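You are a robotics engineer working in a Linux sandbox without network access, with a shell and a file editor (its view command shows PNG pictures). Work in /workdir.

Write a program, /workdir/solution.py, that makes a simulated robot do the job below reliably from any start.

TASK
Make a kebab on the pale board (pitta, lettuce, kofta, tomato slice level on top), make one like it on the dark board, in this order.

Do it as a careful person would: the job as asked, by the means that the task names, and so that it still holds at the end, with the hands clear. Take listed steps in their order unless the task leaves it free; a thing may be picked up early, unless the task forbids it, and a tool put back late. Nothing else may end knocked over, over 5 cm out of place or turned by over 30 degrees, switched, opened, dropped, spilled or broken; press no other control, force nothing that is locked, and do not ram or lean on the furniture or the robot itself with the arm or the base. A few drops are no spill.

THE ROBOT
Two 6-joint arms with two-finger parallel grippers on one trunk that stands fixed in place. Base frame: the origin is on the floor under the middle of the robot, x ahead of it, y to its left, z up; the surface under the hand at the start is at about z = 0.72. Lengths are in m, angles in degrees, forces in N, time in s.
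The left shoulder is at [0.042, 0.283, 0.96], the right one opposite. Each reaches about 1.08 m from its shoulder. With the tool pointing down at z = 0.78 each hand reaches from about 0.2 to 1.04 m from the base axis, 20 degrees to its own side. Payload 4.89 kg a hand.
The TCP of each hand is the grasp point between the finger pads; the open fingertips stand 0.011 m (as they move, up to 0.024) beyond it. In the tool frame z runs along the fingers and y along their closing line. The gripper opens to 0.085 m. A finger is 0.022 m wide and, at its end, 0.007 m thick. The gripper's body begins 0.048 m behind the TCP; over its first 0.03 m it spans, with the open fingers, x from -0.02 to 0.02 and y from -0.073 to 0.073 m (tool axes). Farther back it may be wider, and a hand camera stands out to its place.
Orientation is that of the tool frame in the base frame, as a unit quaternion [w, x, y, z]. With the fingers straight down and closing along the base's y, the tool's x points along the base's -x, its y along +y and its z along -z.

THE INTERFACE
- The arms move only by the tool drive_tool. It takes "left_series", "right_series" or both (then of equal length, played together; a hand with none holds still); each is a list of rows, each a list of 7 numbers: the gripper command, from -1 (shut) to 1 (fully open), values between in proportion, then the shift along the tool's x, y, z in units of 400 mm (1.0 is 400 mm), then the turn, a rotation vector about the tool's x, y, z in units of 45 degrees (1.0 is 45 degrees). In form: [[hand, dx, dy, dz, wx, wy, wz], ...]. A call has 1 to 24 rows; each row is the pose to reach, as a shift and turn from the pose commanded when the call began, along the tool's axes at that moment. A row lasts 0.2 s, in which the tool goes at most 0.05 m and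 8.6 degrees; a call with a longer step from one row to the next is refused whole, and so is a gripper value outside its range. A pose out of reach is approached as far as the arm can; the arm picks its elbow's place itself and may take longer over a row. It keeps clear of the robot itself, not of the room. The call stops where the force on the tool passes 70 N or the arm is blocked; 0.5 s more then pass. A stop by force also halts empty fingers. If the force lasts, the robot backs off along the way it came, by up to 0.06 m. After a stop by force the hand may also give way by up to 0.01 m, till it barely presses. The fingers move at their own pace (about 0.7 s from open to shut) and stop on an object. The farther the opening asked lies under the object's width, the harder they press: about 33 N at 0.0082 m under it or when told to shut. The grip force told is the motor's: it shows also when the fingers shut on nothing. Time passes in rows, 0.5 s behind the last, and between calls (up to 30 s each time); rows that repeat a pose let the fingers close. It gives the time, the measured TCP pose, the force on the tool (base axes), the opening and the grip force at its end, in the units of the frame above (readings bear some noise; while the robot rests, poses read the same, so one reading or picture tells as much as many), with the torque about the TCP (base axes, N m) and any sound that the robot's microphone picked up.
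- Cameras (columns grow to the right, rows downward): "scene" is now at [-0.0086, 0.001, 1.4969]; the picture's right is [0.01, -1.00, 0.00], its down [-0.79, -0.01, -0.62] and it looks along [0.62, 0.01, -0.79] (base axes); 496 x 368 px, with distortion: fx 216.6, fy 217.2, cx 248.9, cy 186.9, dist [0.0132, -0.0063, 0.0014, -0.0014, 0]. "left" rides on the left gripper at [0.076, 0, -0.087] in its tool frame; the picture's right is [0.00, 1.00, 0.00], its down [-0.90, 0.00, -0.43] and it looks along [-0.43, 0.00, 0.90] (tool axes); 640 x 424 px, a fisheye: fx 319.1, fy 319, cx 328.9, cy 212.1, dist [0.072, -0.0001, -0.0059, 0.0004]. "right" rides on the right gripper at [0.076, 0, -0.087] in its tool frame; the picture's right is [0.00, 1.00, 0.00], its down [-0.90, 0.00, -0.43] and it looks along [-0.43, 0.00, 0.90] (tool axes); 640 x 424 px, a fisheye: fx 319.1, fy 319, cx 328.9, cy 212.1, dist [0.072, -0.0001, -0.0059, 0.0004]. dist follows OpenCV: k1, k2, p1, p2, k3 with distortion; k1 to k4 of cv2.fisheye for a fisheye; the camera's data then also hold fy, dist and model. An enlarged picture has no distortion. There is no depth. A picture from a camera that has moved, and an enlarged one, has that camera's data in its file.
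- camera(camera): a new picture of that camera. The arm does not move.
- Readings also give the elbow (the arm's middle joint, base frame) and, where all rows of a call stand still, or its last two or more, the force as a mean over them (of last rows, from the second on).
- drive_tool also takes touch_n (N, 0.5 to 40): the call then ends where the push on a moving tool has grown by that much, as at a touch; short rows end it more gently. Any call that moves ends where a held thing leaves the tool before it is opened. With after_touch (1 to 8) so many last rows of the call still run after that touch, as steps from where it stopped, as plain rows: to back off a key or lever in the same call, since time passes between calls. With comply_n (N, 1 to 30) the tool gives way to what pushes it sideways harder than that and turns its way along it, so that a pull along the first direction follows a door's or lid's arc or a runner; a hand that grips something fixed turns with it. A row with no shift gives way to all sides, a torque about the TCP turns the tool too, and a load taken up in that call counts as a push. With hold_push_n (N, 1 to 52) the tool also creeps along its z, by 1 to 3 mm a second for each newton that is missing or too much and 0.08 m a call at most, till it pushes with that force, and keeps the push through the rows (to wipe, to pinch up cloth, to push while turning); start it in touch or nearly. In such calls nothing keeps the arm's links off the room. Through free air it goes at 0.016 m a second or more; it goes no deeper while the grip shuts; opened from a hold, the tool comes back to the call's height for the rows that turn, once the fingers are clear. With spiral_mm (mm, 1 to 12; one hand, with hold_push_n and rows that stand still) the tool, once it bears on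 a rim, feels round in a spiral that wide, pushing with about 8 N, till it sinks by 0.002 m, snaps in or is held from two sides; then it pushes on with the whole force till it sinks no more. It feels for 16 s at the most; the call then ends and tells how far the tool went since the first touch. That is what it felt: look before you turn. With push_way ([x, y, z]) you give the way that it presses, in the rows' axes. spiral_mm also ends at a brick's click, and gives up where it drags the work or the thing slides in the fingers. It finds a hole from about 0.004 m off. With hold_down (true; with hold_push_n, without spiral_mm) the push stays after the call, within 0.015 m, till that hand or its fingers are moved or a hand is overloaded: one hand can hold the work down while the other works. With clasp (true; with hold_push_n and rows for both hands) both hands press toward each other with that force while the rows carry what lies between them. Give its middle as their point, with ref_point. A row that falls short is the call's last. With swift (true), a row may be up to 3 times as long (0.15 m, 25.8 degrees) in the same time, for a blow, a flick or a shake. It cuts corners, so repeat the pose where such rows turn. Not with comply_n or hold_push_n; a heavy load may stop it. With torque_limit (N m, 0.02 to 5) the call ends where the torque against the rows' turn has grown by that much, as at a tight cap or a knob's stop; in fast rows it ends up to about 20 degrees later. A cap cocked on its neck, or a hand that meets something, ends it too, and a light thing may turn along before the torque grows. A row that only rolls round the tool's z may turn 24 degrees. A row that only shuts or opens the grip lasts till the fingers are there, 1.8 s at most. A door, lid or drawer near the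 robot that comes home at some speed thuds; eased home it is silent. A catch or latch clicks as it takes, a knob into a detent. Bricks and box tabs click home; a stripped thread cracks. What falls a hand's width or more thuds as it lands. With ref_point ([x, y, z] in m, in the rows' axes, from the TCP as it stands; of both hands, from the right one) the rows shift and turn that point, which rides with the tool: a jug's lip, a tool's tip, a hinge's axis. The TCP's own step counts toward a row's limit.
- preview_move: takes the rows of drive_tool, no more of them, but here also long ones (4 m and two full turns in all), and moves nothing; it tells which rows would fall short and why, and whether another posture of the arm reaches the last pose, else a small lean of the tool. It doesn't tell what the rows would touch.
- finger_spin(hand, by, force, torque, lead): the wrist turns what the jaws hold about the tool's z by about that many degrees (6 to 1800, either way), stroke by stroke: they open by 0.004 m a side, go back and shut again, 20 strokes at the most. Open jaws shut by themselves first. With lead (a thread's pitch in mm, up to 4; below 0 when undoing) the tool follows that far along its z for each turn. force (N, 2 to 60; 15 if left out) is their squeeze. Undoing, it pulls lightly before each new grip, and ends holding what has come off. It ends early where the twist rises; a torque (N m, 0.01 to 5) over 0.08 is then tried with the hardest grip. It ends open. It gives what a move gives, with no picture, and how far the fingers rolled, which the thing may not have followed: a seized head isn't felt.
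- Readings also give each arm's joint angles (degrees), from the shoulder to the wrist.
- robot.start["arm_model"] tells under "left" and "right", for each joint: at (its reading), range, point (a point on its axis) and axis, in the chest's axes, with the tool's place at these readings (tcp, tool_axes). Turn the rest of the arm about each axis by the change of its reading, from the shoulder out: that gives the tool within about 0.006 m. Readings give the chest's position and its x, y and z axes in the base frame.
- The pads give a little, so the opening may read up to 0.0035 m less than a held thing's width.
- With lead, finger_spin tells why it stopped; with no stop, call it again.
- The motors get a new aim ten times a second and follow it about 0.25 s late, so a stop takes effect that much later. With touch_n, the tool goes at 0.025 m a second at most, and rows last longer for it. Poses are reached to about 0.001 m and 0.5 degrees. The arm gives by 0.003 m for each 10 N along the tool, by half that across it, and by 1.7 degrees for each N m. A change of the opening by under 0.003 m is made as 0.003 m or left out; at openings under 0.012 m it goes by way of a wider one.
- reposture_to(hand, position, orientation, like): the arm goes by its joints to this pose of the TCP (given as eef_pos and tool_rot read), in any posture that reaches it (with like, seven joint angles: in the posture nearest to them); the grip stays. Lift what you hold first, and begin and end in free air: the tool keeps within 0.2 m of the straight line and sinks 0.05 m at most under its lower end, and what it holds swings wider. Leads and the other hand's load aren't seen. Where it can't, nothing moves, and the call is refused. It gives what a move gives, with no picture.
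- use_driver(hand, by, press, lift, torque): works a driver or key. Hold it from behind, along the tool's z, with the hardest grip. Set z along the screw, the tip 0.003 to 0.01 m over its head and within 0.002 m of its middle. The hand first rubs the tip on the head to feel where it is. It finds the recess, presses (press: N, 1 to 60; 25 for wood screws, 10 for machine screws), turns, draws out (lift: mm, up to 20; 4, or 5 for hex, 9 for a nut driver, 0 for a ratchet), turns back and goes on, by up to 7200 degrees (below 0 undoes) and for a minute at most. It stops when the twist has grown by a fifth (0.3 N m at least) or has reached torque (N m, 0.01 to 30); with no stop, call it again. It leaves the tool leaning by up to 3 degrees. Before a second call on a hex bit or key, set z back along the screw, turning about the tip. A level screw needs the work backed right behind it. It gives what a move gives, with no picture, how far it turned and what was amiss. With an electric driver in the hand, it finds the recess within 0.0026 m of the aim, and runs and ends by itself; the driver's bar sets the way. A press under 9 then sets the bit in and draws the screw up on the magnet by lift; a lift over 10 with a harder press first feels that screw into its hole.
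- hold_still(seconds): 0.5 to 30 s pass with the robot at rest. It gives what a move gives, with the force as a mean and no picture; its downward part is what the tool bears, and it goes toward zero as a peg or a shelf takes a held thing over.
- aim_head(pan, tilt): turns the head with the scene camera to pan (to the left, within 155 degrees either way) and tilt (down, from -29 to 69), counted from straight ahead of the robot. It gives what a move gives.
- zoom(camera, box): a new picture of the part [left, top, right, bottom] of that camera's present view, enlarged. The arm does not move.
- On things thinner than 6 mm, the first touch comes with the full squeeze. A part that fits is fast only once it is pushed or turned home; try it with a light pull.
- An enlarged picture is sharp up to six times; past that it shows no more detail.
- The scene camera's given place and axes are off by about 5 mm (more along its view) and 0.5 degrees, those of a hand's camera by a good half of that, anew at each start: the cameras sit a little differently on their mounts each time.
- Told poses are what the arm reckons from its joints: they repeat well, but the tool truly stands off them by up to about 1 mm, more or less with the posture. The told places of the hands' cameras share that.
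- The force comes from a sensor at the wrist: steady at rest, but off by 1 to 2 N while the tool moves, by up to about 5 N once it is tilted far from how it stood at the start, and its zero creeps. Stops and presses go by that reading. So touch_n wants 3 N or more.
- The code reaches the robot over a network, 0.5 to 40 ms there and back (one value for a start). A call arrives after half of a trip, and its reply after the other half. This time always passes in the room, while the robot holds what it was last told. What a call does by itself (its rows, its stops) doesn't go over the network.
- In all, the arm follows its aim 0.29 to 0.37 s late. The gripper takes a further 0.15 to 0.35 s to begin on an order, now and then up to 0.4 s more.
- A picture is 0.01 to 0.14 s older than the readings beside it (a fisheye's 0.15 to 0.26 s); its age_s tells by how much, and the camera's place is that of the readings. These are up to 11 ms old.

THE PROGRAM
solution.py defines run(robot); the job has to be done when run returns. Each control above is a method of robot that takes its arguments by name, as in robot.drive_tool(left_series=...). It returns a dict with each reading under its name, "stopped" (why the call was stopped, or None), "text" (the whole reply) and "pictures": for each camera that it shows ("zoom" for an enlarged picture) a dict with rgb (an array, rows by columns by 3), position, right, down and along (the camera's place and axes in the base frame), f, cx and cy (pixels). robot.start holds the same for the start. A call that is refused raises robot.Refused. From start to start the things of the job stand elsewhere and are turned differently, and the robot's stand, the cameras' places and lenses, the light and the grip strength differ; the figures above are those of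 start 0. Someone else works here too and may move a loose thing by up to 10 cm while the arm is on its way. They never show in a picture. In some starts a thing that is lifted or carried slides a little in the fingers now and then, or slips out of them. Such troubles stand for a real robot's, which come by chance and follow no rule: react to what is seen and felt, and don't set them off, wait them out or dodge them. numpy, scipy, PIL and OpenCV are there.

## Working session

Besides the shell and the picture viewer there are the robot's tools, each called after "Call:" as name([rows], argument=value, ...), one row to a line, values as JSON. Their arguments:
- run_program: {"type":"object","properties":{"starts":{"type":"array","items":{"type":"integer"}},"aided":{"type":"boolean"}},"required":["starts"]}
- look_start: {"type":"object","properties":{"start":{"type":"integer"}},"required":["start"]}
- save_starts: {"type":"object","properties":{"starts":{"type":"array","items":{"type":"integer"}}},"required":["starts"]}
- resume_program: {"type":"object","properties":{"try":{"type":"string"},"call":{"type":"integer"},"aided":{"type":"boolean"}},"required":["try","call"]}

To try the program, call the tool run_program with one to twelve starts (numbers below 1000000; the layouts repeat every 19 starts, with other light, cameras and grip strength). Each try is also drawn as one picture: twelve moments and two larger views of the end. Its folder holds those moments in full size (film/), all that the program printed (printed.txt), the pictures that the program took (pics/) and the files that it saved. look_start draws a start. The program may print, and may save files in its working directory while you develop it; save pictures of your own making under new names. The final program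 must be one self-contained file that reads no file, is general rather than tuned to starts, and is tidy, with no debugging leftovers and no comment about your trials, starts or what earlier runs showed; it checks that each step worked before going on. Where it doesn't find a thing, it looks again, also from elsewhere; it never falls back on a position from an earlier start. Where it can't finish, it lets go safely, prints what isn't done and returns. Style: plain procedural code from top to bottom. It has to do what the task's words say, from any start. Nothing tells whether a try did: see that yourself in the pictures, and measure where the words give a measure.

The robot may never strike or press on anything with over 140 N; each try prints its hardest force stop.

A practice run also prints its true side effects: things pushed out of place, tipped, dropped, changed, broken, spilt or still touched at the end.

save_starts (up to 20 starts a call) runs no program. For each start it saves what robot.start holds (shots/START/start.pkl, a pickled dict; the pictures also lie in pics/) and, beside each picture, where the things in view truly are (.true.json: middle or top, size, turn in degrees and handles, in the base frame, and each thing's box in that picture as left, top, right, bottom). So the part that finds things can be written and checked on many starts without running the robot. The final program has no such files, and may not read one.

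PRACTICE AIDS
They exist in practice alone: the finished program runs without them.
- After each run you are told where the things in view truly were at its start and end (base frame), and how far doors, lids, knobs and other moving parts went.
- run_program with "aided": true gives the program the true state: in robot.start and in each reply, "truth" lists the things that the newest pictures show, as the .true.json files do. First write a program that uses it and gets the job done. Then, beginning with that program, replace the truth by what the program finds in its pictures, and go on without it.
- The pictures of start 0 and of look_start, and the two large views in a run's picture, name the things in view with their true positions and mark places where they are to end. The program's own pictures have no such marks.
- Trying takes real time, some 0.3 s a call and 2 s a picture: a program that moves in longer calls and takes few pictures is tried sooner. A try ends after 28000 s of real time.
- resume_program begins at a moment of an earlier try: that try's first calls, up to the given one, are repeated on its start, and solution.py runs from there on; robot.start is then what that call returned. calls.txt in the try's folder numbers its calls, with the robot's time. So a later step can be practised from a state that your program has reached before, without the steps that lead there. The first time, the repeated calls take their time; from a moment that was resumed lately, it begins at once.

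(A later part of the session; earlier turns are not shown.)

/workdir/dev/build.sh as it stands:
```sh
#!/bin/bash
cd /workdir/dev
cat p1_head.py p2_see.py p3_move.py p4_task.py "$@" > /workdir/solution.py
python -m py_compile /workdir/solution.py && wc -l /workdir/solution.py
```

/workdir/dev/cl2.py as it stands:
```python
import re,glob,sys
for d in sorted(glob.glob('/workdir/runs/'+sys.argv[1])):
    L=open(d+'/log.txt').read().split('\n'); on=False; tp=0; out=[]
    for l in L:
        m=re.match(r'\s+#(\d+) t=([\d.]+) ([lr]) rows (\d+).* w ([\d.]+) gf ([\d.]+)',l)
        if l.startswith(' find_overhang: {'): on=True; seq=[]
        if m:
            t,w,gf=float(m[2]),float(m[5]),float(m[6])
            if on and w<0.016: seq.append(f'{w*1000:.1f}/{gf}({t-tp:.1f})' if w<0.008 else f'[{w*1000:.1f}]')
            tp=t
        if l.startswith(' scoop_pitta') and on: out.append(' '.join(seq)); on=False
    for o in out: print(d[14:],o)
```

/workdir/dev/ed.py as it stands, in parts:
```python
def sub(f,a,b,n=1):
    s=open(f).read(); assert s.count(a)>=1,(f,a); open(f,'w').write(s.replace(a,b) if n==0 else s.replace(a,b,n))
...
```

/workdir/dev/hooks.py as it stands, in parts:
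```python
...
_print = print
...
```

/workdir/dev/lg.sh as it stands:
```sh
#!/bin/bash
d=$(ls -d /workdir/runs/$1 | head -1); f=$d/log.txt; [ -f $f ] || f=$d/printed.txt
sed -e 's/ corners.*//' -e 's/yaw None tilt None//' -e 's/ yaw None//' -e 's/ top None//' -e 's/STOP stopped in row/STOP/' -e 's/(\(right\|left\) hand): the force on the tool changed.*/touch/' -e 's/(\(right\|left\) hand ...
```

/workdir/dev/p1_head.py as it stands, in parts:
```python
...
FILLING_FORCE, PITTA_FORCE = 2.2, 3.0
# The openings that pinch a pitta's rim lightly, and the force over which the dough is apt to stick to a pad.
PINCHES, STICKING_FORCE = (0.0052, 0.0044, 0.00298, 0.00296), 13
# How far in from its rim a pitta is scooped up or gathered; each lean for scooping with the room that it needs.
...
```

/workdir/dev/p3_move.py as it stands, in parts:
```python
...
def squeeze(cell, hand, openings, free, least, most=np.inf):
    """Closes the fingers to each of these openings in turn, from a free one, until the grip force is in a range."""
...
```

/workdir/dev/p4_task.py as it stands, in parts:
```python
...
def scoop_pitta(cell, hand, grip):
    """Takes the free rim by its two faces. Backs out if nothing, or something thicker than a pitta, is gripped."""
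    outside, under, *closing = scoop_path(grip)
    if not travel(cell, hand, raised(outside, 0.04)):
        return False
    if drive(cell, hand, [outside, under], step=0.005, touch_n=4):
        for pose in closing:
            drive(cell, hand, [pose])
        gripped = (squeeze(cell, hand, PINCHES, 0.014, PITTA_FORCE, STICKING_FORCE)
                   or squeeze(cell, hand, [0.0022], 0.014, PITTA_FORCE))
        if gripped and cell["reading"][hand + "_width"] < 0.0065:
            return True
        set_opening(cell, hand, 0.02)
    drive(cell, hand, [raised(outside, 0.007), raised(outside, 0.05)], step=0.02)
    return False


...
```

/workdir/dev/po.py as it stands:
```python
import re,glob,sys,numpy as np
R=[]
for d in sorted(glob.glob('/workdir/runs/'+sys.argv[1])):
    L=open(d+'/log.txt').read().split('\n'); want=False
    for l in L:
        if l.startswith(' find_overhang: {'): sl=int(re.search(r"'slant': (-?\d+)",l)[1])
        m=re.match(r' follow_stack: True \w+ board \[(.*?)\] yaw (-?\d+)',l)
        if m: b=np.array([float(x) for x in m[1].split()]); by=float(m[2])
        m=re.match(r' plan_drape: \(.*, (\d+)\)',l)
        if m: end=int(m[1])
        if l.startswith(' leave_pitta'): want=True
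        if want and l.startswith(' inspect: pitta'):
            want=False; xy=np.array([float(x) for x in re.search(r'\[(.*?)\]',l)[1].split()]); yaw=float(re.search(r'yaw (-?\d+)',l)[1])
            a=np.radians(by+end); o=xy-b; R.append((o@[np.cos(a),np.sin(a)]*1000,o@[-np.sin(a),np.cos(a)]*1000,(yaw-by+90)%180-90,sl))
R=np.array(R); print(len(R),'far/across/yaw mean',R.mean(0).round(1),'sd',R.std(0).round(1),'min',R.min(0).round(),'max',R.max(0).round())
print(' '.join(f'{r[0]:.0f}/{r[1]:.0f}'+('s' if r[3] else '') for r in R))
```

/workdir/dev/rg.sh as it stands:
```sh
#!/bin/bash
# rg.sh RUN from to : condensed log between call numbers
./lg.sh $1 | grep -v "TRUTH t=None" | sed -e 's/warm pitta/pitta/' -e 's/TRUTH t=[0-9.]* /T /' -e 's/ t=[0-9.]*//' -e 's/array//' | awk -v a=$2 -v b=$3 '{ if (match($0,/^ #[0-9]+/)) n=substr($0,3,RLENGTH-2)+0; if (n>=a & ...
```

```bash
cd /workdir/dev; python sm.py '085_*'; python po.py '085_*'; python cl2.py '085_*' | cut -c1-200; python pp.py '085_*'
```

```text
085_start60 3.6N | 9.8N | t=172.1
085_start61 8.0N | nogrip#172 26.7N | t=191.6
085_start82 10.3N | 3.2N | t=176.5
085_start83 3.1N | 3.5N | t=161.4
085_start85 nogrip#21 21.0N | nogrip#72 22.0N | t=180.2
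085_start86 6.5N | 6.3N | t=189.9
085_start87 7.9N | 7.8N | t=177.9
085_start88 nogrip#21 24.4N | nogrip#73 24.7N | t=186.6
085_start89 nogrip#21 18.3N | nogrip#74 17.9N slide | t=188.6
085_start90 3.4N | 4.1N | t=182.3
085_start91 4.4N | 3.9N | t=175.5
085_start92 nogrip#21 15.7N | nogrip#75 15.4N | t=188.7
24 far/across/yaw mean [3.3 0.8 0.7 1.7] sd [8.7 2.7 4.  7.3] min [-11.  -4.  -5.  -8.] max [22.  7. 12. 24.]
-2/4 20/6s -2/-0 18/7s -5/-3 15/-0 -1/0 1/-2 -3/5 -7/-4 -8/-1 3/-2 -1/1 5/-3 3/1 7/0 6/3s 22/2 -2/3 11/-1s -2/2 11/-1 -11/0 1/3s
085_start60 [14.5] 3.6/1.6(1.1) [13.9] 2.3/3.6(5.7)
085_start60 [14.5] 3.3/1.3(1.3) [13.9] 1.7/2.8(5.7) [13.9] 1.3/9.8(5.7)
085_start61 [14.3] 3.5/0.9(5.6) [14.1] 2.9/1.9(5.6) [14.1] 1.5/8.0(5.6)
085_start61 [14.3] 4.0/0.2(5.7) [14.1] 2.0/1.4(5.6) [14.1] 0.4/27.3(1.4) [14.1] 0.4/27.1(1.3) [14.1] 0.4/26.7(1.6)
085_start82 [14.3] 3.3/1.6(5.6) [14.1] 2.0/2.9(5.6) [14.1] 1.1/10.3(1.2)
085_start82 [14.3] 2.9/1.7(5.6) [14.1] 2.4/3.2(5.6)
085_start83 [14.3] 3.1/0.9(5.6) [13.9] 2.5/3.1(1.0)
085_start83 [13.9] 2.8/2.1(5.6) [13.9] 2.5/3.5(1.2)
085_start85 [14.4] 4.0/0.5(5.7) [14.1] 2.9/1.3(5.6) [14.1] 0.8/21.5(1.2) [14.1] 0.8/22.0(1.0) [14.1] 0.8/21.0(1.7)
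085_start85 [14.4] 4.0/1.3(5.7) [14.1] 3.2/2.5(1.2) [14.1] 1.1/21.5(1.4) [14.1] 1.1/21.8(1.0) [14.1] 1.1/22.0(1.7)
085_start86 [14.5] 4.1/0.6(5.7) [13.9] 2.9/1.7(5.6) [13.9] 1.7/6.5(5.7)
085_start86 [13.9] 1.2/20.3(1.3) [13.9] 2.9/1.8(5.7) [13.9] 1.7/6.3(5.7)
085_start87 [14.4] 3.6/0.7(5.7) [14.0] 2.3/2.3(1.0) [14.0] 1.6/7.9(1.3)
085_start87 [14.4] 3.6/1.2(5.7) [14.0] 2.3/2.4(5.7) [14.0] 1.6/7.8(1.2)
085_start88 [14.4] 3.6/0.5(5.6) [14.0] 2.4/1.4(5.6) [14.0] 0.4/24.0(1.7) [14.0] 0.8/23.8(1.0) [14.0] 0.8/24.4(1.6)
085_start88 [14.4] 4.0/1.2(5.7) [14.0] 2.7/2.5(5.6) [14.0] 0.8/24.6(1.2) [14.0] 0.8/24.5(1.4) [14.0] 0.8/24.7(1.6)
085_start89 [14.3] 4.1/1.0(1.0) [14.0] 3.2/0.8(1.1) [14.0] 1.1/18.9(1.3) [14.0] 0.8/17.9(1.3) [14.0] 0.8/18.3(1.7)
085_start89 [14.3] 4.1/0.7(1.1) [14.0] 2.7/0.8(1.1) [14.0] 0.8/18.1(1.7) [14.0] 0.8/18.1(1.7) [14.0] 0.8/17.9(1.7)
085_start90 [14.3] 4.6/0.7(1.2) [14.0] 3.2/1.2(5.6) [14.0] 2.1/3.4(5.6)
085_start90 [14.3] 4.6/0.3(5.7) [14.0] 3.2/1.3(5.6) [14.0] 2.1/4.1(5.7)
085_start91 [14.5] 2.7/1.3(5.6) [14.0] 2.0/4.4(5.6)
085_start91 [14.5] 2.7/1.6(5.6) [14.0] 2.0/3.9(5.6)
085_start92 [14.4] 4.3/0.8(1.4) [13.9] 3.1/1.1(5.7) [13.9] 1.2/15.8(1.9) [13.9] 1.2/15.9(1.7) [13.9] 1.2/15.7(1.5)
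085_start92 [13.9] 0.7/14.2(1.5) [13.9] 3.1/0.6(5.7) [13.9] 0.7/15.8(1.8) [13.9] 1.2/15.8(1.5) [13.9] 1.2/15.4(1.1)
```

View /tmp/a.png

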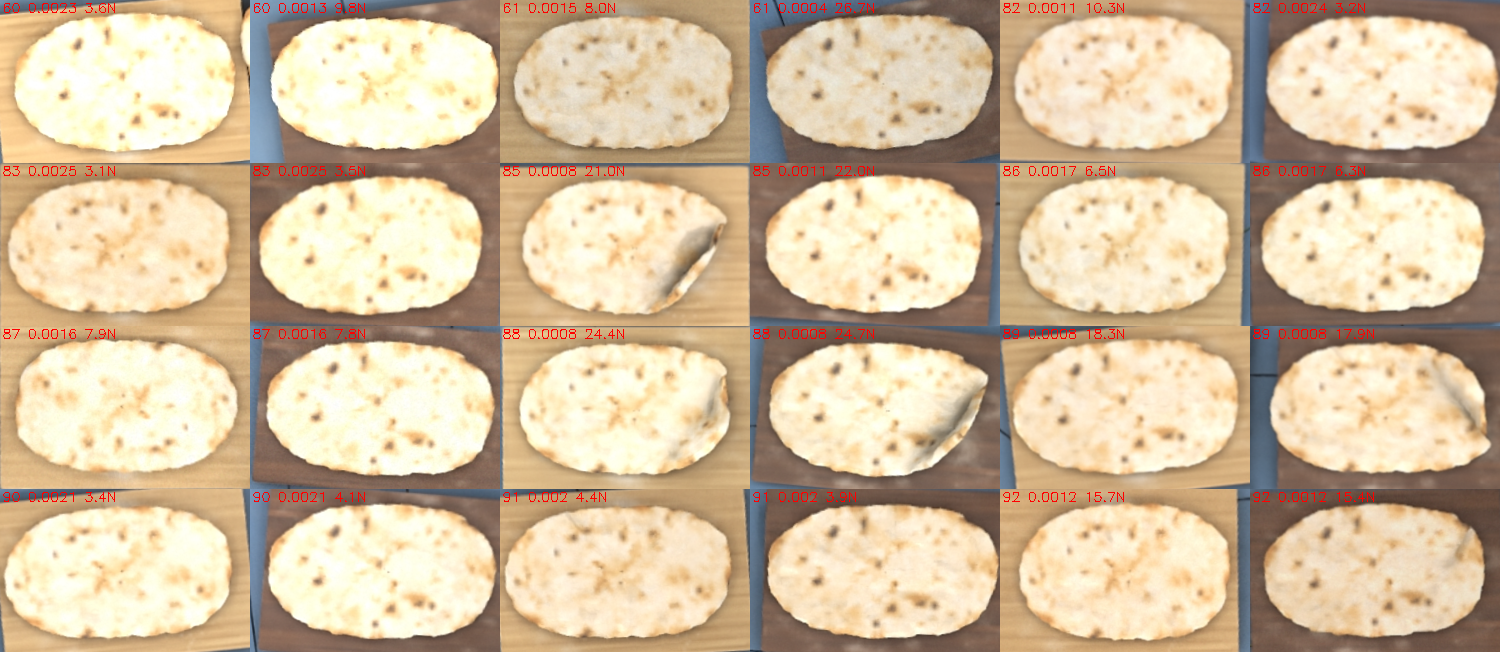

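```bash
cd /workdir/dev; cat cl.py; python cl.py '0[4-8][0-9]_*' x | tail -12 | cut -c1-400; cat e38.py; cat e37.py | head -30
```

```text
import re,glob,sys
rows=[]
for d in sorted(glob.glob('/workdir/runs/'+sys.argv[1])):
    try: L=open(d+'/log.txt').read().split('\n')
    except: continue
    cur=None; seq=[]
    for l in L:
        m=re.match(r'\s+#(\d+) t=([\d.]+) ([lr]) rows.* w ([\d.]+) gf ([\d.]+)',l)
        if m:
            n,w,gf=int(m[1]),float(m[4]),float(m[5])
            if w<0.007 and cur is None: seq.append(f'{w*1000:.1f}/{gf}')
            if cur and 'held thing left' in l and not cur['laid']: cur['lost']=1
            if cur and not cur['laid'] and m[3]=='l' and w<0.007: cur['gend']=gf
        if l.startswith(' find_overhang'): 
            if cur: rows.append(cur)
            cur=None; seq=[]
        if l.startswith(' scoop_pitta: True'): cur={'d':d[14:],'n':n,'w':w,'gf':gf,'seq':seq,'laid':0,'lost':0,'top':0,'lean':None,'gend':0}
        if cur:
            if l.startswith(' plan_drape: (') and not cur['laid']: cur['lean']=re.findall(r'[-\d.]+(?=[,)])',l)[0]
            if l.startswith(' hold_down'): cur['laid']+=1
            m=re.search(r'TRUTH.*warm pitta.* top ([\d.]+)',l)
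            if m and cur['laid']==1: cur['top']=max(cur['top'],float(m[1]))
            if l.startswith((' leave_pitta',' lift_pitta: False')): rows.append(cur); cur=None; seq=[]
for r in sorted(rows,key=lambda r:r['gf']):
    if len(sys.argv)>2 and not(r['lost'] or r['top']>0.775): continue
    print(r['d'],r['n'],' '.join(r['seq'][-3:]),'end',r['gend'],'lean',r['lean'],'LOST' if r['lost'] else '',f"CLING {r['top']}" if r['top']>0.775 else '')
import numpy as np
for lo,hi in ((0,3),(3,5),(5,10),(10,40)):
    R=[r for r in rows if lo<=r['gf']<hi]; print(lo,hi,len(R),'lost',sum(r['lost'] for r in R),'cling',sum(r['top']>0.775 for r in R),'hard',sum(r['top']>0.83 for r in R))
053_start40 111 1.3/17.8 end 17.4 lean -40.0  CLING 0.783
066_start66 119 1.2/18.3 end 0.2 lean None LOST 
076_start78 81 3.2/1.4 0.9/19.5 0.9/20.0 end 19.9 lean -40.0  CLING 0.784
053_start26 14 0.8/23.6 end 24.4 lean -40.0  CLING 0.812
067_start69 18 3.6/1.5 2.4/2.1 0.8/25.4 end 25.2 lean -40.0  CLING 0.872
053_start43 14 0.8/26.7 end 26.1 lean -40.0  CLING 0.783
066_start61 18 3.5/0.7 2.4/1.8 0.9/27.2 end 27.9 lean -40.0  CLING 0.901
066_start60 112  end 0.0 lean None LOST 
0 3 10 lost 2 cling 1 hard 0
3 5 49 lost 0 cling 3 hard 0
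5 10 34 lost 0 cling 0 hard 0
10 40 71 lost 2 cling 8 hard 2
def run(robot):
    def go(*ws, hand="left"):
        r = robot.drive_tool(**{hand + "_series": [[2 * w / 0.085 - 1, 0, 0, 0, 0, 0, 0] for w in ws]})
        dt = r["t"] - go.t; go.t = r["t"]
        return f"{r[hand + '_width'] * 1000:.1f}/{r[hand + '_grip_force']:.0f}{'s' if dt > 4 else ''}", r
    go.t = robot.start["t"]; out = []
    for w in (0.0052, *np.arange(0.0046, 0.0023, -0.00015)):
        s, r = go(w); out.append(f"{w*1000:.2f}>{s}"); go(0.014)
    print(" ".join(out)); out = []
    for ws in ((0.0044, 0.0036), (0.0044, 0.0029), (0.0044, 0.002), (0.0044, 0.0012)):
        out.append(" then ".join(f"{w*1000:.1f}>" + go(w)[0] for w in ws)); go(0.014)
    print(" | ".join(out)); out = []
    for w in (0.0036, 0.0029, 0.002):
        out.append(f"ramp {w*1000:.1f}>" + go(*np.linspace(0.0105, w, 4), w, w, w)[0]); go(0.014)
    print(" | ".join(out))
# real disturbances made with the robot's own hand, without telling the program
import copy as _copy
def _free(cell, xy, d, r=0.075):
    T = robot0.start["truth"]; T = T["things"] if isinstance(T, dict) else T
    best = max(range(0, 360, 15), key=lambda a: min(distance(xy + d * heading(a), t["centre"][:2]) - (0.08 if "tray" in t["name"] else 0) for t in T if distance(t["centre"][:2], xy) > 0.03))
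    return d * heading(best)
def _shift_filling(cell, thing, d):
    hand = "right"; park(cell, "left"); keep = {k: list(v) for k, v in cell["stacks"].items()}; stock = list(cell["stock"][thing["kind"]])
    for s in cell["stacks"].values():
        if s[-1] is thing: s.pop()
    cell["stock"][thing["kind"]][:] = [t for t in stock if t is not thing]
    failed = []
    for _ in range(4):
        t = inspect(cell, hand, thing); g = choose_grip(t, failed)
        if pick_filling(cell, hand, t, g, 0.006): break
        failed.append(g["pads"])
    p = cell["pose"][hand]; travel(cell, hand, p + (*_free(cell, thing["xy"], d), 0.03, 20, 0, 0)); put_down(cell, hand)
    for k in keep: cell["stacks"][k][:] = keep[k]
    cell["stock"][thing["kind"]][:] = stock; print("=== SHIFTED", thing["kind"])
def _shift_board(cell, board, d):
    hand = "left" if board["kind"] == "pale board" else "right"; park(cell, other_hand(hand))
    way = _free(cell, board["xy"], d); u = offset_from(dict(board, xy=np.zeros(2)), way / d)
    k = np.argmax(np.abs(u)); n = np.sign(u[k]) * heading(board["yaw"] + 90 * k); half = (0.105, 0.07)[k]
    yaw = wrist_yaw(cell, hand, board["yaw"] + 90 * k)
    p = upright(board["xy"] - (half + 0.02) * n, TABLE_Z + 0.006, yaw, 0.06)
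    travel(cell, hand, raised(p, 0.04)); drive(cell, hand, [p, p + (*((d + 0.009) * n), 0, 0, 0, 0)], step=0.01); drive(cell, hand, [raised(cell["pose"][hand] - (*(0.01 * n), 0, 0, 0, 0), 0.08)])
    print("=== SHIFTED", board["kind"])
_al = add_layer; _done = set()
def add_layer(cell, stack):
    key = (stack[0]["kind"], next_layer(stack)); first = key not in _done; _done.add(key)
```

```bash
cd /workdir/dev; cat > e41.py <<'E'
def run(robot):
    def go(*ws, hand="left"):
        r = robot.drive_tool(**{hand + "_series": [[2 * w / 0.085 - 1, 0, 0, 0, 0, 0, 0] for w in ws]})
        dt = r["t"] - go.t; go.t = r["t"]
        return f"{r[hand + '_width'] * 1000:.1f}/{r[hand + '_grip_force']:.0f}{'s' if dt > 4 else ''}", r
    go.t = robot.start["t"]
    for w in (0.0036, 0.003, 0.0024):
        out = []
        for free in (0.0125, 0.013, 0.0135, 0.014, 0.0145, 0.015, 0.016, 0.018, 0.021):
            go(free); out.append(f"{free*1000:.1f}>" + go(w)[0])
        _print(w, " ".join(out))
E
./build.sh hooks.py e41.py; ./rg.sh 085_start85 10 24 | cut -c1-100;  ./rg.sh 085_start89 12 16 | cut -c1-100
```

```text
1220 /workdir/solution.py
 #10 l x9 p [0.4365, 0.3428, 0.8013] w 0.0464 gf 0.0 
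 #11 l x14 p [0.4389, 0.3178, 0.761] w 0.0464 gf 0.0 
 #12 l x1 p [0.4378, 0.3237, 0.7633] w 0.0283 gf 0.0 
 #13 l x1 p [0.4375, 0.3281, 0.764] w 0.0144 gf 0.1 
 #14 l x1 p [0.4374, 0.3281, 0.764] w 0.004 gf 0.5 
 #15 l x1 p [0.4374, 0.3281, 0.764] w 0.0141 gf 0.0 
 #16 l x1 p [0.4374, 0.3281, 0.764] w 0.0029 gf 1.3 
 #17 l x1 p [0.4374, 0.3281, 0.764] w 0.0141 gf 0.1 
 #18 l x1 p [0.4377, 0.3286, 0.7636] w 0.0008 gf 21.5 
 #19 l x1 p [0.4378, 0.3287, 0.7639] w 0.0141 gf 0.1 
 #20 l x1 p [0.4378, 0.3284, 0.7644] w 0.0008 gf 22.0 
 #21 l x1 p [0.4378, 0.3284, 0.7643] w 0.0141 gf 0.1 
 #22 l x1 p [0.4378, 0.3282, 0.7638] w 0.0008 gf 21.0 
 #23 l x14 p [0.4494, 0.2184, 1.0144] w 0.0008 gf 21.0 
 T pitta [0.45, 0.205, 0.898] top 1.005
 #12 l x1 p [0.7845, 0.4121, 0.7633] w 0.0284 gf 0.1 
 #13 l x1 p [0.7859, 0.4156, 0.7641] w 0.0143 gf 0.1 
 #14 l x1 p [0.7856, 0.4164, 0.7642] w 0.0041 gf 1.0 
 #15 l x1 p [0.7859, 0.4154, 0.7642] w 0.014 gf 0.1 
 #16 l x1 p [0.7859, 0.4155, 0.7643] w 0.0032 gf 0.8 
```

Call:
resume_program(try="085_start85", call=17)

```text
start 85: the program ran to its end; ended at 105 s after 54 calls; force stops 0; side effects: warm pitta is still touched; picture: runs/086_start85/film.png
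truly, at the start (base frame, m): warm pitta middle [0.446, 0.241, 0.751]; warm pitta middle [0.7, 0.195, 0.751]; cos lettuce leaf middle [0.558, -0.493, 0.732], turned -73.0 degrees; cos lettuce leaf middle [0.653, -0.464, 0.732], turned -73.0 degrees; lamb kofta middle [0.412, -0.541, 0.734]; lamb kofta middle [0.481, -0.522, 0.733]; tomato slice middle [0.75, -0.041, 0.729]; tomato slice middle [0.744, -0.116, 0.729]; pale board middle [0.387, -0.019, 0.729], turned 98.0 degrees; dark board middle [0.566, -0.202, 0.729], turned -86.0 degrees; white fillings tray middle [0.537, -0.501, 0.726], turned -73.0 degrees; white tomato dish middle [0.747, -0.078, 0.724], turned -94.0 degrees; slatted trivet middle [0.7, 0.196, 0.734], turned -74.0 degrees; slatted trivet middle [0.446, 0.24, 0.734], turned -85.0 degrees
truly, at the end (base frame, m): warm pitta middle [0.445, 0.249, 0.752]; warm pitta middle [0.7, 0.195, 0.751]; cos lettuce leaf middle [0.558, -0.493, 0.732], turned -73.0 degrees; cos lettuce leaf middle [0.653, -0.464, 0.732], turned -73.0 degrees; lamb kofta middle [0.412, -0.541, 0.734]; lamb kofta middle [0.481, -0.522, 0.733]; tomato slice middle [0.75, -0.041, 0.729]; tomato slice middle [0.744, -0.116, 0.729]; pale board middle [0.387, -0.019, 0.729], turned 98.0 degrees; dark board middle [0.566, -0.202, 0.729], turned -86.0 degrees; slatted trivet middle [0.446, 0.241, 0.734], turned -85.0 degrees; slatted trivet middle [0.7, 0.196, 0.734], turned -74.0 degrees; white fillings tray middle [0.537, -0.501, 0.726], turned -73.0 degrees
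0.0036 12.5>0.8/22 13.0>0.8/22 13.5>0.8/21 14.0>0.8/21 14.5>0.8/21 15.0>0.8/21 16.0>0.8/21 18.0>0.8/22 21.0>0.8/22
0.003 12.5>0.8/22 13.0>0.8/22 13.5>0.8/21 14.0>0.8/21 14.5>0.8/22 15.0>0.8/21 16.0>0.8/22 18.0>0.8/21 21.0>0.8/22
0.0024 12.5>0.8/21 13.0>0.8/21 13.5>0.8/22 14.0>0.8/21 14.5>0.8/22 15.0>0.8/21 16.0>0.8/22 18.0>0.8/22 21.0>0.8/21
```

Call:
resume_program(try="085_start89", call=17)

```text
start 89: the program ran to its end; ended at 100 s after 54 calls; force stops 0; side effects: warm pitta is still touched; picture: runs/087_start89/film.png
truly, at the start (base frame, m): warm pitta middle [0.46, 0.426, 0.751]; warm pitta middle [0.752, 0.332, 0.751]; cos lettuce leaf middle [0.565, -0.298, 0.732], turned -89.0 degrees; cos lettuce leaf middle [0.663, -0.296, 0.732], turned -89.0 degrees; lamb kofta middle [0.411, -0.303, 0.734]; lamb kofta middle [0.482, -0.304, 0.733]; tomato slice middle [0.739, 0.0, 0.729]; tomato slice middle [0.766, -0.071, 0.729]; pale board middle [0.535, 0.196, 0.729], turned -134.0 degrees; dark board middle [0.568, -0.061, 0.729], turned -92.0 degrees; slatted trivet middle [0.752, 0.332, 0.734], turned -121.0 degrees; white fillings tray middle [0.541, -0.3, 0.726], turned -89.0 degrees; slatted trivet middle [0.459, 0.425, 0.734], turned -60.0 degrees; white tomato dish middle [0.753, -0.035, 0.724], turned -70.0 degrees
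truly, at the end (base frame, m): warm pitta middle [0.46, 0.426, 0.751]; warm pitta middle [0.753, 0.336, 0.752]; cos lettuce leaf middle [0.565, -0.298, 0.732], turned -89.0 degrees; cos lettuce leaf middle [0.663, -0.296, 0.732], turned -89.0 degrees; lamb kofta middle [0.411, -0.303, 0.734]; lamb kofta middle [0.482, -0.304, 0.733]; tomato slice middle [0.739, 0.0, 0.729]; tomato slice middle [0.766, -0.071, 0.729]; pale board middle [0.535, 0.196, 0.729], turned -134.0 degrees; dark board middle [0.568, -0.061, 0.729], turned -92.0 degrees; slatted trivet middle [0.752, 0.333, 0.734], turned -121.0 degrees; slatted trivet middle [0.459, 0.425, 0.734], turned -60.0 degrees; white fillings tray middle [0.541, -0.3, 0.726], turned -89.0 degrees
0.0036 12.5>1.1/19 13.0>0.8/18 13.5>0.8/19 14.0>0.8/18 14.5>0.8/19 15.0>0.8/19 16.0>0.8/19 18.0>0.8/18 21.0>0.8/18
0.003 12.5>0.8/19 13.0>0.8/18 13.5>0.8/19 14.0>0.8/18 14.5>0.8/19 15.0>0.8/19 16.0>0.8/19 18.0>0.8/19 21.0>0.8/19
0.0024 12.5>0.8/18 13.0>0.8/19 13.5>0.8/18 14.0>0.8/19 14.5>0.8/18 15.0>0.8/19 16.0>1.1/19 18.0>0.8/19 21.0>0.8/18
```

```bash
cd /workdir/dev; python - <<'E'
from ed import *
sub('p1_head.py','''# The openings that pinch a pitta's rim lightly, and the force over which the dough is apt to stick to a pad.
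PINCHES, STICKING_FORCE = (0.0052, 0.0044, 0.00298, 0.00296), 13''','''# The openings that pinch a pitta's rim, and the force over which the dough is apt to stick to a pad.
LIGHT_PINCHES, FIRM_PINCHES, STICKING_FORCE = (0.0052, 0.0044), (0.00298, 0.0022), 13''')
sub('p4_task.py','''squeeze(cell, hand, PINCHES, 0.014''','''squeeze(cell, hand, LIGHT_PINCHES, 0.014''')
sub('p4_task.py','''squeeze(cell, hand, [0.0022], 0.014''','''squeeze(cell, hand, FIRM_PINCHES, 0.014''')
E
mkdir -p v9; cp p1_head.py p2_see.py p3_move.py p4_task.py v9/; ./build.sh hooks.py
```

```text
1209 /workdir/solution.py
```

Call:
run_program(starts=[85,88,89,93,94,95,96,97,98,99,100,101], aided=true)

```text
start 85: the program ran to its end; ended at 417 s after 264 calls; force stops 0; side effects: none; picture: runs/088_start85/film.png
truly, at the start (base frame, m): warm pitta middle [0.446, 0.241, 0.751]; warm pitta middle [0.7, 0.195, 0.751]; cos lettuce leaf middle [0.558, -0.493, 0.732], turned -73.0 degrees; cos lettuce leaf middle [0.653, -0.464, 0.732], turned -73.0 degrees; lamb kofta middle [0.412, -0.541, 0.734]; lamb kofta middle [0.481, -0.522, 0.733]; tomato slice middle [0.75, -0.041, 0.729]; tomato slice middle [0.744, -0.116, 0.729]; pale board middle [0.387, -0.019, 0.729], turned 98.0 degrees; dark board middle [0.566, -0.202, 0.729], turned -86.0 degrees; white fillings tray middle [0.537, -0.501, 0.726], turned -73.0 degrees; white tomato dish middle [0.747, -0.078, 0.724], turned -94.0 degrees; slatted trivet middle [0.7, 0.196, 0.734], turned -74.0 degrees; slatted trivet middle [0.446, 0.24, 0.734], turned -85.0 degrees
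truly, at the end (base frame, m): warm pitta middle [0.385, -0.033, 0.741]; warm pitta middle [0.563, -0.194, 0.741]; cos lettuce leaf middle [0.379, -0.033, 0.75], turned -75.0 degrees; cos lettuce leaf middle [0.562, -0.198, 0.749], turned -86.0 degrees; lamb kofta middle [0.559, -0.2, 0.756]; lamb kofta middle [0.381, -0.036, 0.756]; tomato slice middle [0.379, -0.029, 0.769]; tomato slice middle [0.561, -0.198, 0.77]; pale board middle [0.387, -0.018, 0.729], turned 98.0 degrees; dark board middle [0.566, -0.202, 0.729], turned -86.0 degrees; white fillings tray middle [0.537, -0.501, 0.726], turned -73.0 degrees; slatted trivet middle [0.446, 0.24, 0.734], turned -85.0 degrees
Both kebabs are made.

start 88: the program ran to its end; ended at 390 s after 257 calls; force stops 0; side effects: none; picture: runs/088_start88/film.png
truly, at the start (base frame, m): warm pitta middle [0.572, 0.267, 0.751]; warm pitta middle [0.826, 0.259, 0.751]; cos lettuce leaf middle [0.708, -0.441, 0.732], turned -110.0 degrees; cos lettuce leaf middle [0.801, -0.475, 0.732], turned -110.0 degrees; lamb kofta middle [0.563, -0.39, 0.734]; lamb kofta middle [0.629, -0.418, 0.733]; tomato slice middle [0.846, -0.039, 0.729]; tomato slice middle [0.831, -0.113, 0.729]; pale board middle [0.572, 0.072, 0.729], turned -174.0 degrees; dark board middle [0.558, -0.138, 0.729], turned -83.0 degrees; slatted trivet middle [0.571, 0.266, 0.734], turned -110.0 degrees; white fillings tray middle [0.686, -0.434, 0.726], turned -110.0 degrees; slatted trivet middle [0.826, 0.26, 0.734], turned -58.0 degrees
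truly, at the end (base frame, m): warm pitta middle [0.564, 0.08, 0.741]; warm pitta middle [0.56, -0.136, 0.741]; cos lettuce leaf middle [0.565, 0.081, 0.75], turned -171.0 degrees; cos lettuce leaf middle [0.554, -0.136, 0.749], turned -88.0 degrees; lamb kofta middle [0.553, -0.137, 0.756]; lamb kofta middle [0.561, 0.078, 0.756]; tomato slice middle [0.552, -0.137, 0.769]; tomato slice middle [0.562, 0.077, 0.77]; pale board middle [0.572, 0.072, 0.729], turned -174.0 degrees; dark board middle [0.558, -0.138, 0.729], turned -83.0 degrees; white fillings tray middle [0.686, -0.434, 0.726], turned -110.0 degrees; slatted trivet middle [0.571, 0.266, 0.734], turned -110.0 degrees
Both kebabs are made.

start 89: the program ran to its end; ended at 334 s after 215 calls; force stops 0; side effects: none; picture: runs/088_start89/film.png
truly, at the start (base frame, m): warm pitta middle [0.46, 0.426, 0.751]; warm pitta middle [0.752, 0.332, 0.751]; cos lettuce leaf middle [0.565, -0.298, 0.732], turned -89.0 degrees; cos lettuce leaf middle [0.663, -0.296, 0.732], turned -89.0 degrees; lamb kofta middle [0.411, -0.303, 0.734]; lamb kofta middle [0.482, -0.304, 0.733]; tomato slice middle [0.739, 0.0, 0.729]; tomato slice middle [0.766, -0.071, 0.729]; pale board middle [0.535, 0.196, 0.729], turned -134.0 degrees; dark board middle [0.568, -0.061, 0.729], turned -92.0 degrees; slatted trivet middle [0.752, 0.332, 0.734], turned -121.0 degrees; white fillings tray middle [0.541, -0.3, 0.726], turned -89.0 degrees; slatted trivet middle [0.459, 0.425, 0.734], turned -60.0 degrees; white tomato dish middle [0.753, -0.035, 0.724], turned -70.0 degrees
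truly, at the end (base frame, m): warm pitta middle [0.567, -0.051, 0.741]; warm pitta middle [0.532, 0.192, 0.741]; cos lettuce leaf middle [0.566, -0.054, 0.75], turned -94.0 degrees; cos lettuce leaf middle [0.534, 0.188, 0.749], turned -130.0 degrees; lamb kofta middle [0.566, -0.056, 0.756]; lamb kofta middle [0.53, 0.185, 0.756]; tomato slice middle [0.532, 0.185, 0.769]; tomato slice middle [0.566, -0.06, 0.77]; pale board middle [0.535, 0.196, 0.729], turned -134.0 degrees; dark board middle [0.568, -0.061, 0.729], turned -92.0 degrees; slatted trivet middle [0.459, 0.425, 0.734], turned -60.0 degrees; white fillings tray middle [0.541, -0.3, 0.726], turned -89.0 degrees
Both kebabs are made.

start 93: the program ran to its end; ended at 323 s after 221 calls; force stops 0; side effects: none; picture: runs/088_start93/film.png
truly, at the start (base frame, m): warm pitta middle [0.568, 0.327, 0.751]; warm pitta middle [0.81, 0.268, 0.751]; cos lettuce leaf middle [0.717, -0.449, 0.732], turned -97.0 degrees; cos lettuce leaf middle [0.815, -0.461, 0.732], turned -97.0 degrees; lamb kofta middle [0.564, -0.433, 0.734]; lamb kofta middle [0.635, -0.444, 0.733]; tomato slice middle [0.831, -0.029, 0.729]; tomato slice middle [0.875, -0.092, 0.729]; pale board middle [0.599, 0.062, 0.729], turned 8.0 degrees; dark board middle [0.559, -0.156, 0.729], turned 84.0 degrees; white fillings tray middle [0.694, -0.447, 0.726], turned -97.0 degrees; slatted trivet middle [0.568, 0.326, 0.734], turned -103.0 degrees; slatted trivet middle [0.81, 0.268, 0.734], turned -124.0 degrees
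truly, at the end (base frame, m): warm pitta middle [0.558, -0.153, 0.741]; warm pitta middle [0.607, 0.064, 0.741]; cos lettuce leaf middle [0.606, 0.068, 0.75], turned -173.0 degrees; cos lettuce leaf middle [0.559, -0.155, 0.75], turned -98.0 degrees; lamb kofta middle [0.556, -0.156, 0.756]; lamb kofta middle [0.602, 0.067, 0.756]; tomato slice middle [0.602, 0.067, 0.769]; tomato slice middle [0.554, -0.156, 0.77]; pale board middle [0.599, 0.062, 0.729], turned 8.0 degrees; dark board middle [0.559, -0.156, 0.729], turned 84.0 degrees; slatted trivet middle [0.568, 0.326, 0.734], turned -103.0 degrees; white fillings tray middle [0.694, -0.447, 0.726], turned -97.0 degrees
Both kebabs are made.

start 94: the program ran to its end; ended at 333 s after 211 calls; force stops 0; side effects: none; picture: runs/088_start94/film.png
truly, at the start (base frame, m): warm pitta middle [0.475, 0.263, 0.751]; warm pitta middle [0.791, 0.201, 0.751]; cos lettuce leaf middle [0.576, -0.473, 0.732], turned -87.0 degrees; cos lettuce leaf middle [0.674, -0.468, 0.732], turned -87.0 degrees; lamb kofta middle [0.422, -0.483, 0.734]; lamb kofta middle [0.494, -0.482, 0.733]; tomato slice middle [0.749, 0.018, 0.729]; tomato slice middle [0.751, -0.058, 0.729]; pale board middle [0.534, 0.03, 0.729], turned -37.0 degrees; dark board middle [0.496, -0.221, 0.729], turned 29.0 degrees; white tomato dish middle [0.75, -0.02, 0.724], turned -89.0 degrees; slatted trivet middle [0.791, 0.201, 0.734], turned -93.0 degrees; white fillings tray middle [0.553, -0.475, 0.726], turned -87.0 degrees; slatted trivet middle [0.475, 0.263, 0.734], turned -97.0 degrees
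truly, at the end (base frame, m): warm pitta middle [0.498, -0.221, 0.741]; warm pitta middle [0.53, 0.03, 0.741]; cos lettuce leaf middle [0.503, -0.219, 0.749], turned 32.0 degrees; cos lettuce leaf middle [0.53, 0.026, 0.749], turned -37.0 degrees; lamb kofta middle [0.502, -0.218, 0.756]; lamb kofta middle [0.532, 0.022, 0.755]; tomato slice middle [0.502, -0.22, 0.769]; tomato slice middle [0.525, 0.026, 0.769]; pale board middle [0.534, 0.03, 0.729], turned -37.0 degrees; dark board middle [0.496, -0.221, 0.729], turned 29.0 degrees; white fillings tray middle [0.553, -0.475, 0.726], turned -87.0 degrees; slatted trivet middle [0.475, 0.263, 0.734], turned -97.0 degrees
Both kebabs are made.

start 95: the program ran to its end; ended at 320 s after 213 calls; force stops 0; side effects: none; picture: runs/088_start95/film.png
truly, at the start (base frame, m): warm pitta middle [0.524, 0.403, 0.751]; warm pitta middle [0.839, 0.341, 0.751]; cos lettuce leaf middle [0.555, -0.323, 0.732], turned -89.0 degrees; cos lettuce leaf middle [0.653, -0.321, 0.732], turned -89.0 degrees; lamb kofta middle [0.401, -0.33, 0.734]; lamb kofta middle [0.473, -0.331, 0.733]; tomato slice middle [0.738, -0.039, 0.729]; tomato slice middle [0.709, -0.109, 0.729]; pale board middle [0.622, 0.167, 0.729], turned -87.0 degrees; dark board middle [0.485, -0.055, 0.729], turned 168.0 degrees; white fillings tray middle [0.531, -0.325, 0.726], turned -89.0 degrees; slatted trivet middle [0.524, 0.403, 0.734], turned -83.0 degrees; slatted trivet middle [0.839, 0.341, 0.734], turned -71.0 degrees; white tomato dish middle [0.724, -0.074, 0.724], turned -112.0 degrees
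truly, at the end (base frame, m): warm pitta middle [0.62, 0.172, 0.741]; warm pitta middle [0.49, -0.061, 0.741]; cos lettuce leaf middle [0.619, 0.167, 0.75], turned -86.0 degrees; cos lettuce leaf middle [0.492, -0.062, 0.749], turned -17.0 degrees; lamb kofta middle [0.494, -0.065, 0.756]; lamb kofta middle [0.618, 0.161, 0.756]; tomato slice middle [0.492, -0.063, 0.769]; tomato slice middle [0.616, 0.165, 0.769]; pale board middle [0.622, 0.167, 0.729], turned -87.0 degrees; dark board middle [0.485, -0.055, 0.729], turned 168.0 degrees; slatted trivet middle [0.524, 0.403, 0.734], turned -83.0 degrees; white fillings tray middle [0.531, -0.325, 0.726], turned -89.0 degrees
Both kebabs are made.

start 96: the program ran to its end; ended at 418 s after 264 calls; force stops 0; side effects: none; picture: runs/088_start96/film.png
truly, at the start (base frame, m): warm pitta middle [0.484, 0.404, 0.751]; warm pitta middle [0.777, 0.371, 0.751]; cos lettuce leaf middle [0.535, -0.346, 0.732], turned -105.0 degrees; cos lettuce leaf middle [0.631, -0.371, 0.732], turned -105.0 degrees; lamb kofta middle [0.386, -0.31, 0.734]; lamb kofta middle [0.455, -0.33, 0.733]; tomato slice middle [0.723, 0.197, 0.729]; tomato slice middle [0.736, 0.122, 0.729]; pale board middle [0.435, 0.21, 0.729], turned -25.0 degrees; dark board middle [0.461, -0.011, 0.729], turned 178.0 degrees; white fillings tray middle [0.513, -0.341, 0.726], turned -105.0 degrees; slatted trivet middle [0.484, 0.403, 0.734], turned -55.0 degrees; slatted trivet middle [0.777, 0.372, 0.734], turned -80.0 degrees; white tomato dish middle [0.729, 0.159, 0.724], turned -80.0 degrees
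truly, at the end (base frame, m): warm pitta middle [0.435, 0.213, 0.741]; warm pitta middle [0.457, -0.015, 0.741]; cos lettuce leaf middle [0.463, -0.015, 0.749], turned -180.0 degrees; cos lettuce leaf middle [0.436, 0.207, 0.749], turned 151.0 degrees; lamb kofta middle [0.463, -0.015, 0.756]; lamb kofta middle [0.438, 0.207, 0.755]; tomato slice middle [0.468, -0.013, 0.769]; tomato slice middle [0.431, 0.213, 0.769]; pale board middle [0.435, 0.21, 0.729], turned -25.0 degrees; dark board middle [0.461, -0.011, 0.729], turned 178.0 degrees; slatted trivet middle [0.484, 0.403, 0.734], turned -55.0 degrees; white fillings tray middle [0.513, -0.341, 0.726], turned -105.0 degrees
Both kebabs are made.

start 97: the program ran to its end; ended at 346 s after 218 calls; force stops 0; side effects: none; picture: runs/088_start97/film.png
truly, at the start (base frame, m): warm pitta middle [0.536, 0.471, 0.751]; warm pitta middle [0.807, 0.341, 0.751]; cos lettuce leaf middle [0.621, -0.28, 0.732], turned -89.0 degrees; cos lettuce leaf middle [0.72, -0.278, 0.732], turned -89.0 degrees; lamb kofta middle [0.468, -0.286, 0.734]; lamb kofta middle [0.539, -0.287, 0.733]; tomato slice middle [0.878, 0.063, 0.729]; tomato slice middle [0.841, -0.003, 0.729]; pale board middle [0.487, 0.238, 0.729], turned 93.0 degrees; dark board middle [0.678, -0.035, 0.729], turned -88.0 degrees; white fillings tray middle [0.598, -0.282, 0.726], turned -89.0 degrees; slatted trivet middle [0.536, 0.47, 0.734], turned -70.0 degrees; slatted trivet middle [0.808, 0.341, 0.734], turned -123.0 degrees
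truly, at the end (base frame, m): warm pitta middle [0.49, 0.237, 0.741]; warm pitta middle [0.676, -0.029, 0.741]; cos lettuce leaf middle [0.675, -0.032, 0.75], turned -85.0 degrees; cos lettuce leaf middle [0.485, 0.236, 0.749], turned -88.0 degrees; lamb kofta middle [0.676, -0.034, 0.756]; lamb kofta middle [0.482, 0.232, 0.756]; tomato slice middle [0.482, 0.238, 0.769]; tomato slice middle [0.678, -0.034, 0.77]; pale board middle [0.487, 0.238, 0.729], turned 93.0 degrees; dark board middle [0.678, -0.035, 0.729], turned -88.0 degrees; slatted trivet middle [0.536, 0.47, 0.734], turned -70.0 degrees; white fillings tray middle [0.598, -0.282, 0.726], turned -89.0 degrees
Both kebabs are made.

start 98: the program ran to its end; ended at 329 s after 210 calls; force stops 0; side effects: none; picture: runs/088_start98/film.png
truly, at the start (base frame, m): warm pitta middle [0.55, 0.214, 0.745]; warm pitta middle [0.746, 0.192, 0.751]; cos lettuce leaf middle [0.63, -0.489, 0.732], turned -78.0 degrees; cos lettuce leaf middle [0.727, -0.468, 0.732], turned -78.0 degrees; lamb kofta middle [0.481, -0.524, 0.734]; lamb kofta middle [0.551, -0.511, 0.733]; tomato slice middle [0.771, -0.183, 0.729]; tomato slice middle [0.746, -0.255, 0.729]; pale board middle [0.498, 0.034, 0.729], turned -98.0 degrees; dark board middle [0.536, -0.249, 0.729], turned 5.0 degrees; white fillings tray middle [0.608, -0.495, 0.726], turned -78.0 degrees; slatted trivet middle [0.585, 0.25, 0.734], turned -90.0 degrees; slatted trivet middle [0.746, 0.193, 0.734], turned -120.0 degrees; white tomato dish middle [0.759, -0.219, 0.724], turned -109.0 degrees
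truly, at the end (base frame, m): warm pitta middle [0.53, -0.255, 0.741]; warm pitta middle [0.497, 0.03, 0.741]; cos lettuce leaf middle [0.531, -0.255, 0.75], turned 14.0 degrees; cos lettuce leaf middle [0.495, 0.018, 0.749], turned -96.0 degrees; lamb kofta middle [0.529, -0.252, 0.756]; lamb kofta middle [0.494, 0.013, 0.756]; tomato slice middle [0.495, 0.019, 0.769]; tomato slice middle [0.529, -0.252, 0.77]; pale board middle [0.498, 0.035, 0.729], turned -98.0 degrees; dark board middle [0.536, -0.249, 0.729], turned 5.0 degrees; white fillings tray middle [0.608, -0.495, 0.726], turned -78.0 degrees; slatted trivet middle [0.585, 0.25, 0.734], turned -90.0 degrees
Both kebabs are made.

start 99: the program ran to its end; ended at 369 s after 457 calls; force stops 0; side effects: none; picture: runs/088_start99/film.png
truly, at the start (base frame, m): warm pitta middle [0.583, 0.417, 0.751]; warm pitta middle [0.894, 0.389, 0.751]; cos lettuce leaf middle [0.871, -0.24, 0.732], turned -106.0 degrees; cos lettuce leaf middle [0.965, -0.268, 0.732], turned -106.0 degrees; lamb kofta middle [0.722, -0.201, 0.734]; lamb kofta middle [0.79, -0.223, 0.733]; tomato slice middle [0.863, 0.1, 0.729]; tomato slice middle [0.863, 0.024, 0.729]; pale board middle [0.616, 0.194, 0.729], turned 171.0 degrees; dark board middle [0.478, -0.022, 0.729], turned 8.0 degrees; slatted trivet middle [0.582, 0.416, 0.734], turned -121.0 degrees; white fillings tray middle [0.848, -0.236, 0.726], turned -106.0 degrees; slatted trivet middle [0.894, 0.389, 0.734], turned -123.0 degrees; white tomato dish middle [0.863, 0.062, 0.724], turned -90.0 degrees
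truly, at the end (base frame, m): warm pitta middle [0.624, 0.191, 0.741]; warm pitta middle [0.469, -0.034, 0.741]; cos lettuce leaf middle [0.626, 0.19, 0.75], turned 176.0 degrees; cos lettuce leaf middle [0.464, -0.035, 0.75], turned -162.0 degrees; lamb kofta middle [0.461, -0.035, 0.756]; lamb kofta middle [0.621, 0.189, 0.756]; tomato slice middle [0.621, 0.186, 0.769]; tomato slice middle [0.46, -0.037, 0.77]; pale board middle [0.616, 0.194, 0.729], turned 171.0 degrees; dark board middle [0.478, -0.022, 0.729], turned 8.0 degrees; slatted trivet middle [0.582, 0.416, 0.734], turned -121.0 degrees
Both kebabs are made.

start 100: the program ran to its end; ended at 358 s after 218 calls; force stops 0; side effects: none; picture: runs/088_start100/film.png
truly, at the start (base frame, m): warm pitta middle [0.676, 0.364, 0.751]; warm pitta middle [0.861, 0.327, 0.751]; cos lettuce leaf middle [0.702, -0.382, 0.732], turned -89.0 degrees; cos lettuce leaf middle [0.801, -0.381, 0.732], turned -89.0 degrees; lamb kofta middle [0.549, -0.386, 0.734]; lamb kofta middle [0.62, -0.388, 0.733]; tomato slice middle [0.913, 0.127, 0.729]; tomato slice middle [0.872, 0.062, 0.729]; pale board middle [0.635, 0.163, 0.729], turned 2.0 degrees; dark board middle [0.605, -0.088, 0.729], turned -40.0 degrees; white fillings tray middle [0.679, -0.384, 0.726], turned -89.0 degrees; slatted trivet middle [0.676, 0.364, 0.734], turned -97.0 degrees
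truly, at the end (base frame, m): warm pitta middle [0.635, 0.163, 0.741]; warm pitta middle [0.603, -0.088, 0.741]; cos lettuce leaf middle [0.633, 0.165, 0.75], turned -177.0 degrees; cos lettuce leaf middle [0.606, -0.095, 0.749], turned 141.0 degrees; lamb kofta middle [0.605, -0.096, 0.756]; lamb kofta middle [0.628, 0.163, 0.756]; tomato slice middle [0.601, -0.094, 0.769]; tomato slice middle [0.63, 0.161, 0.769]; pale board middle [0.635, 0.163, 0.729], turned 2.0 degrees; dark board middle [0.605, -0.088, 0.729], turned -40.0 degrees; slatted trivet middle [0.676, 0.364, 0.734], turned -97.0 degrees; white fillings tray middle [0.679, -0.384, 0.726], turned -89.0 degrees
Both kebabs are made.

start 101: the program ran to its end; ended at 344 s after 211 calls; force stops 0; side effects: none; picture: runs/088_start101/film.png
truly, at the start (base frame, m): warm pitta middle [0.507, 0.411, 0.751]; warm pitta middle [0.786, 0.324, 0.751]; cos lettuce leaf middle [0.648, -0.342, 0.732], turned -102.0 degrees; cos lettuce leaf middle [0.745, -0.363, 0.732], turned -102.0 degrees; lamb kofta middle [0.498, -0.312, 0.734]; lamb kofta middle [0.567, -0.33, 0.733]; tomato slice middle [0.776, 0.097, 0.729]; tomato slice middle [0.768, 0.022, 0.729]; pale board middle [0.548, 0.179, 0.729], turned -107.0 degrees; dark board middle [0.589, -0.074, 0.729], turned -97.0 degrees; white fillings tray middle [0.625, -0.339, 0.726], turned -102.0 degrees; slatted trivet middle [0.507, 0.41, 0.734], turned -91.0 degrees; slatted trivet middle [0.786, 0.324, 0.734], turned -66.0 degrees
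truly, at the end (base frame, m): warm pitta middle [0.547, 0.185, 0.741]; warm pitta middle [0.585, -0.074, 0.741]; cos lettuce leaf middle [0.544, 0.185, 0.75], turned -107.0 degrees; cos lettuce leaf middle [0.581, -0.073, 0.749], turned -104.0 degrees; lamb kofta middle [0.579, -0.074, 0.756]; lamb kofta middle [0.542, 0.182, 0.756]; tomato slice middle [0.541, 0.184, 0.769]; tomato slice middle [0.576, -0.071, 0.769]; pale board middle [0.548, 0.179, 0.729], turned -107.0 degrees; dark board middle [0.589, -0.074, 0.729], turned -97.0 degrees; slatted trivet middle [0.507, 0.41, 0.734], turned -91.0 degrees; white fillings tray middle [0.625, -0.339, 0.726], turned -102.0 degrees
Both kebabs are made.
```

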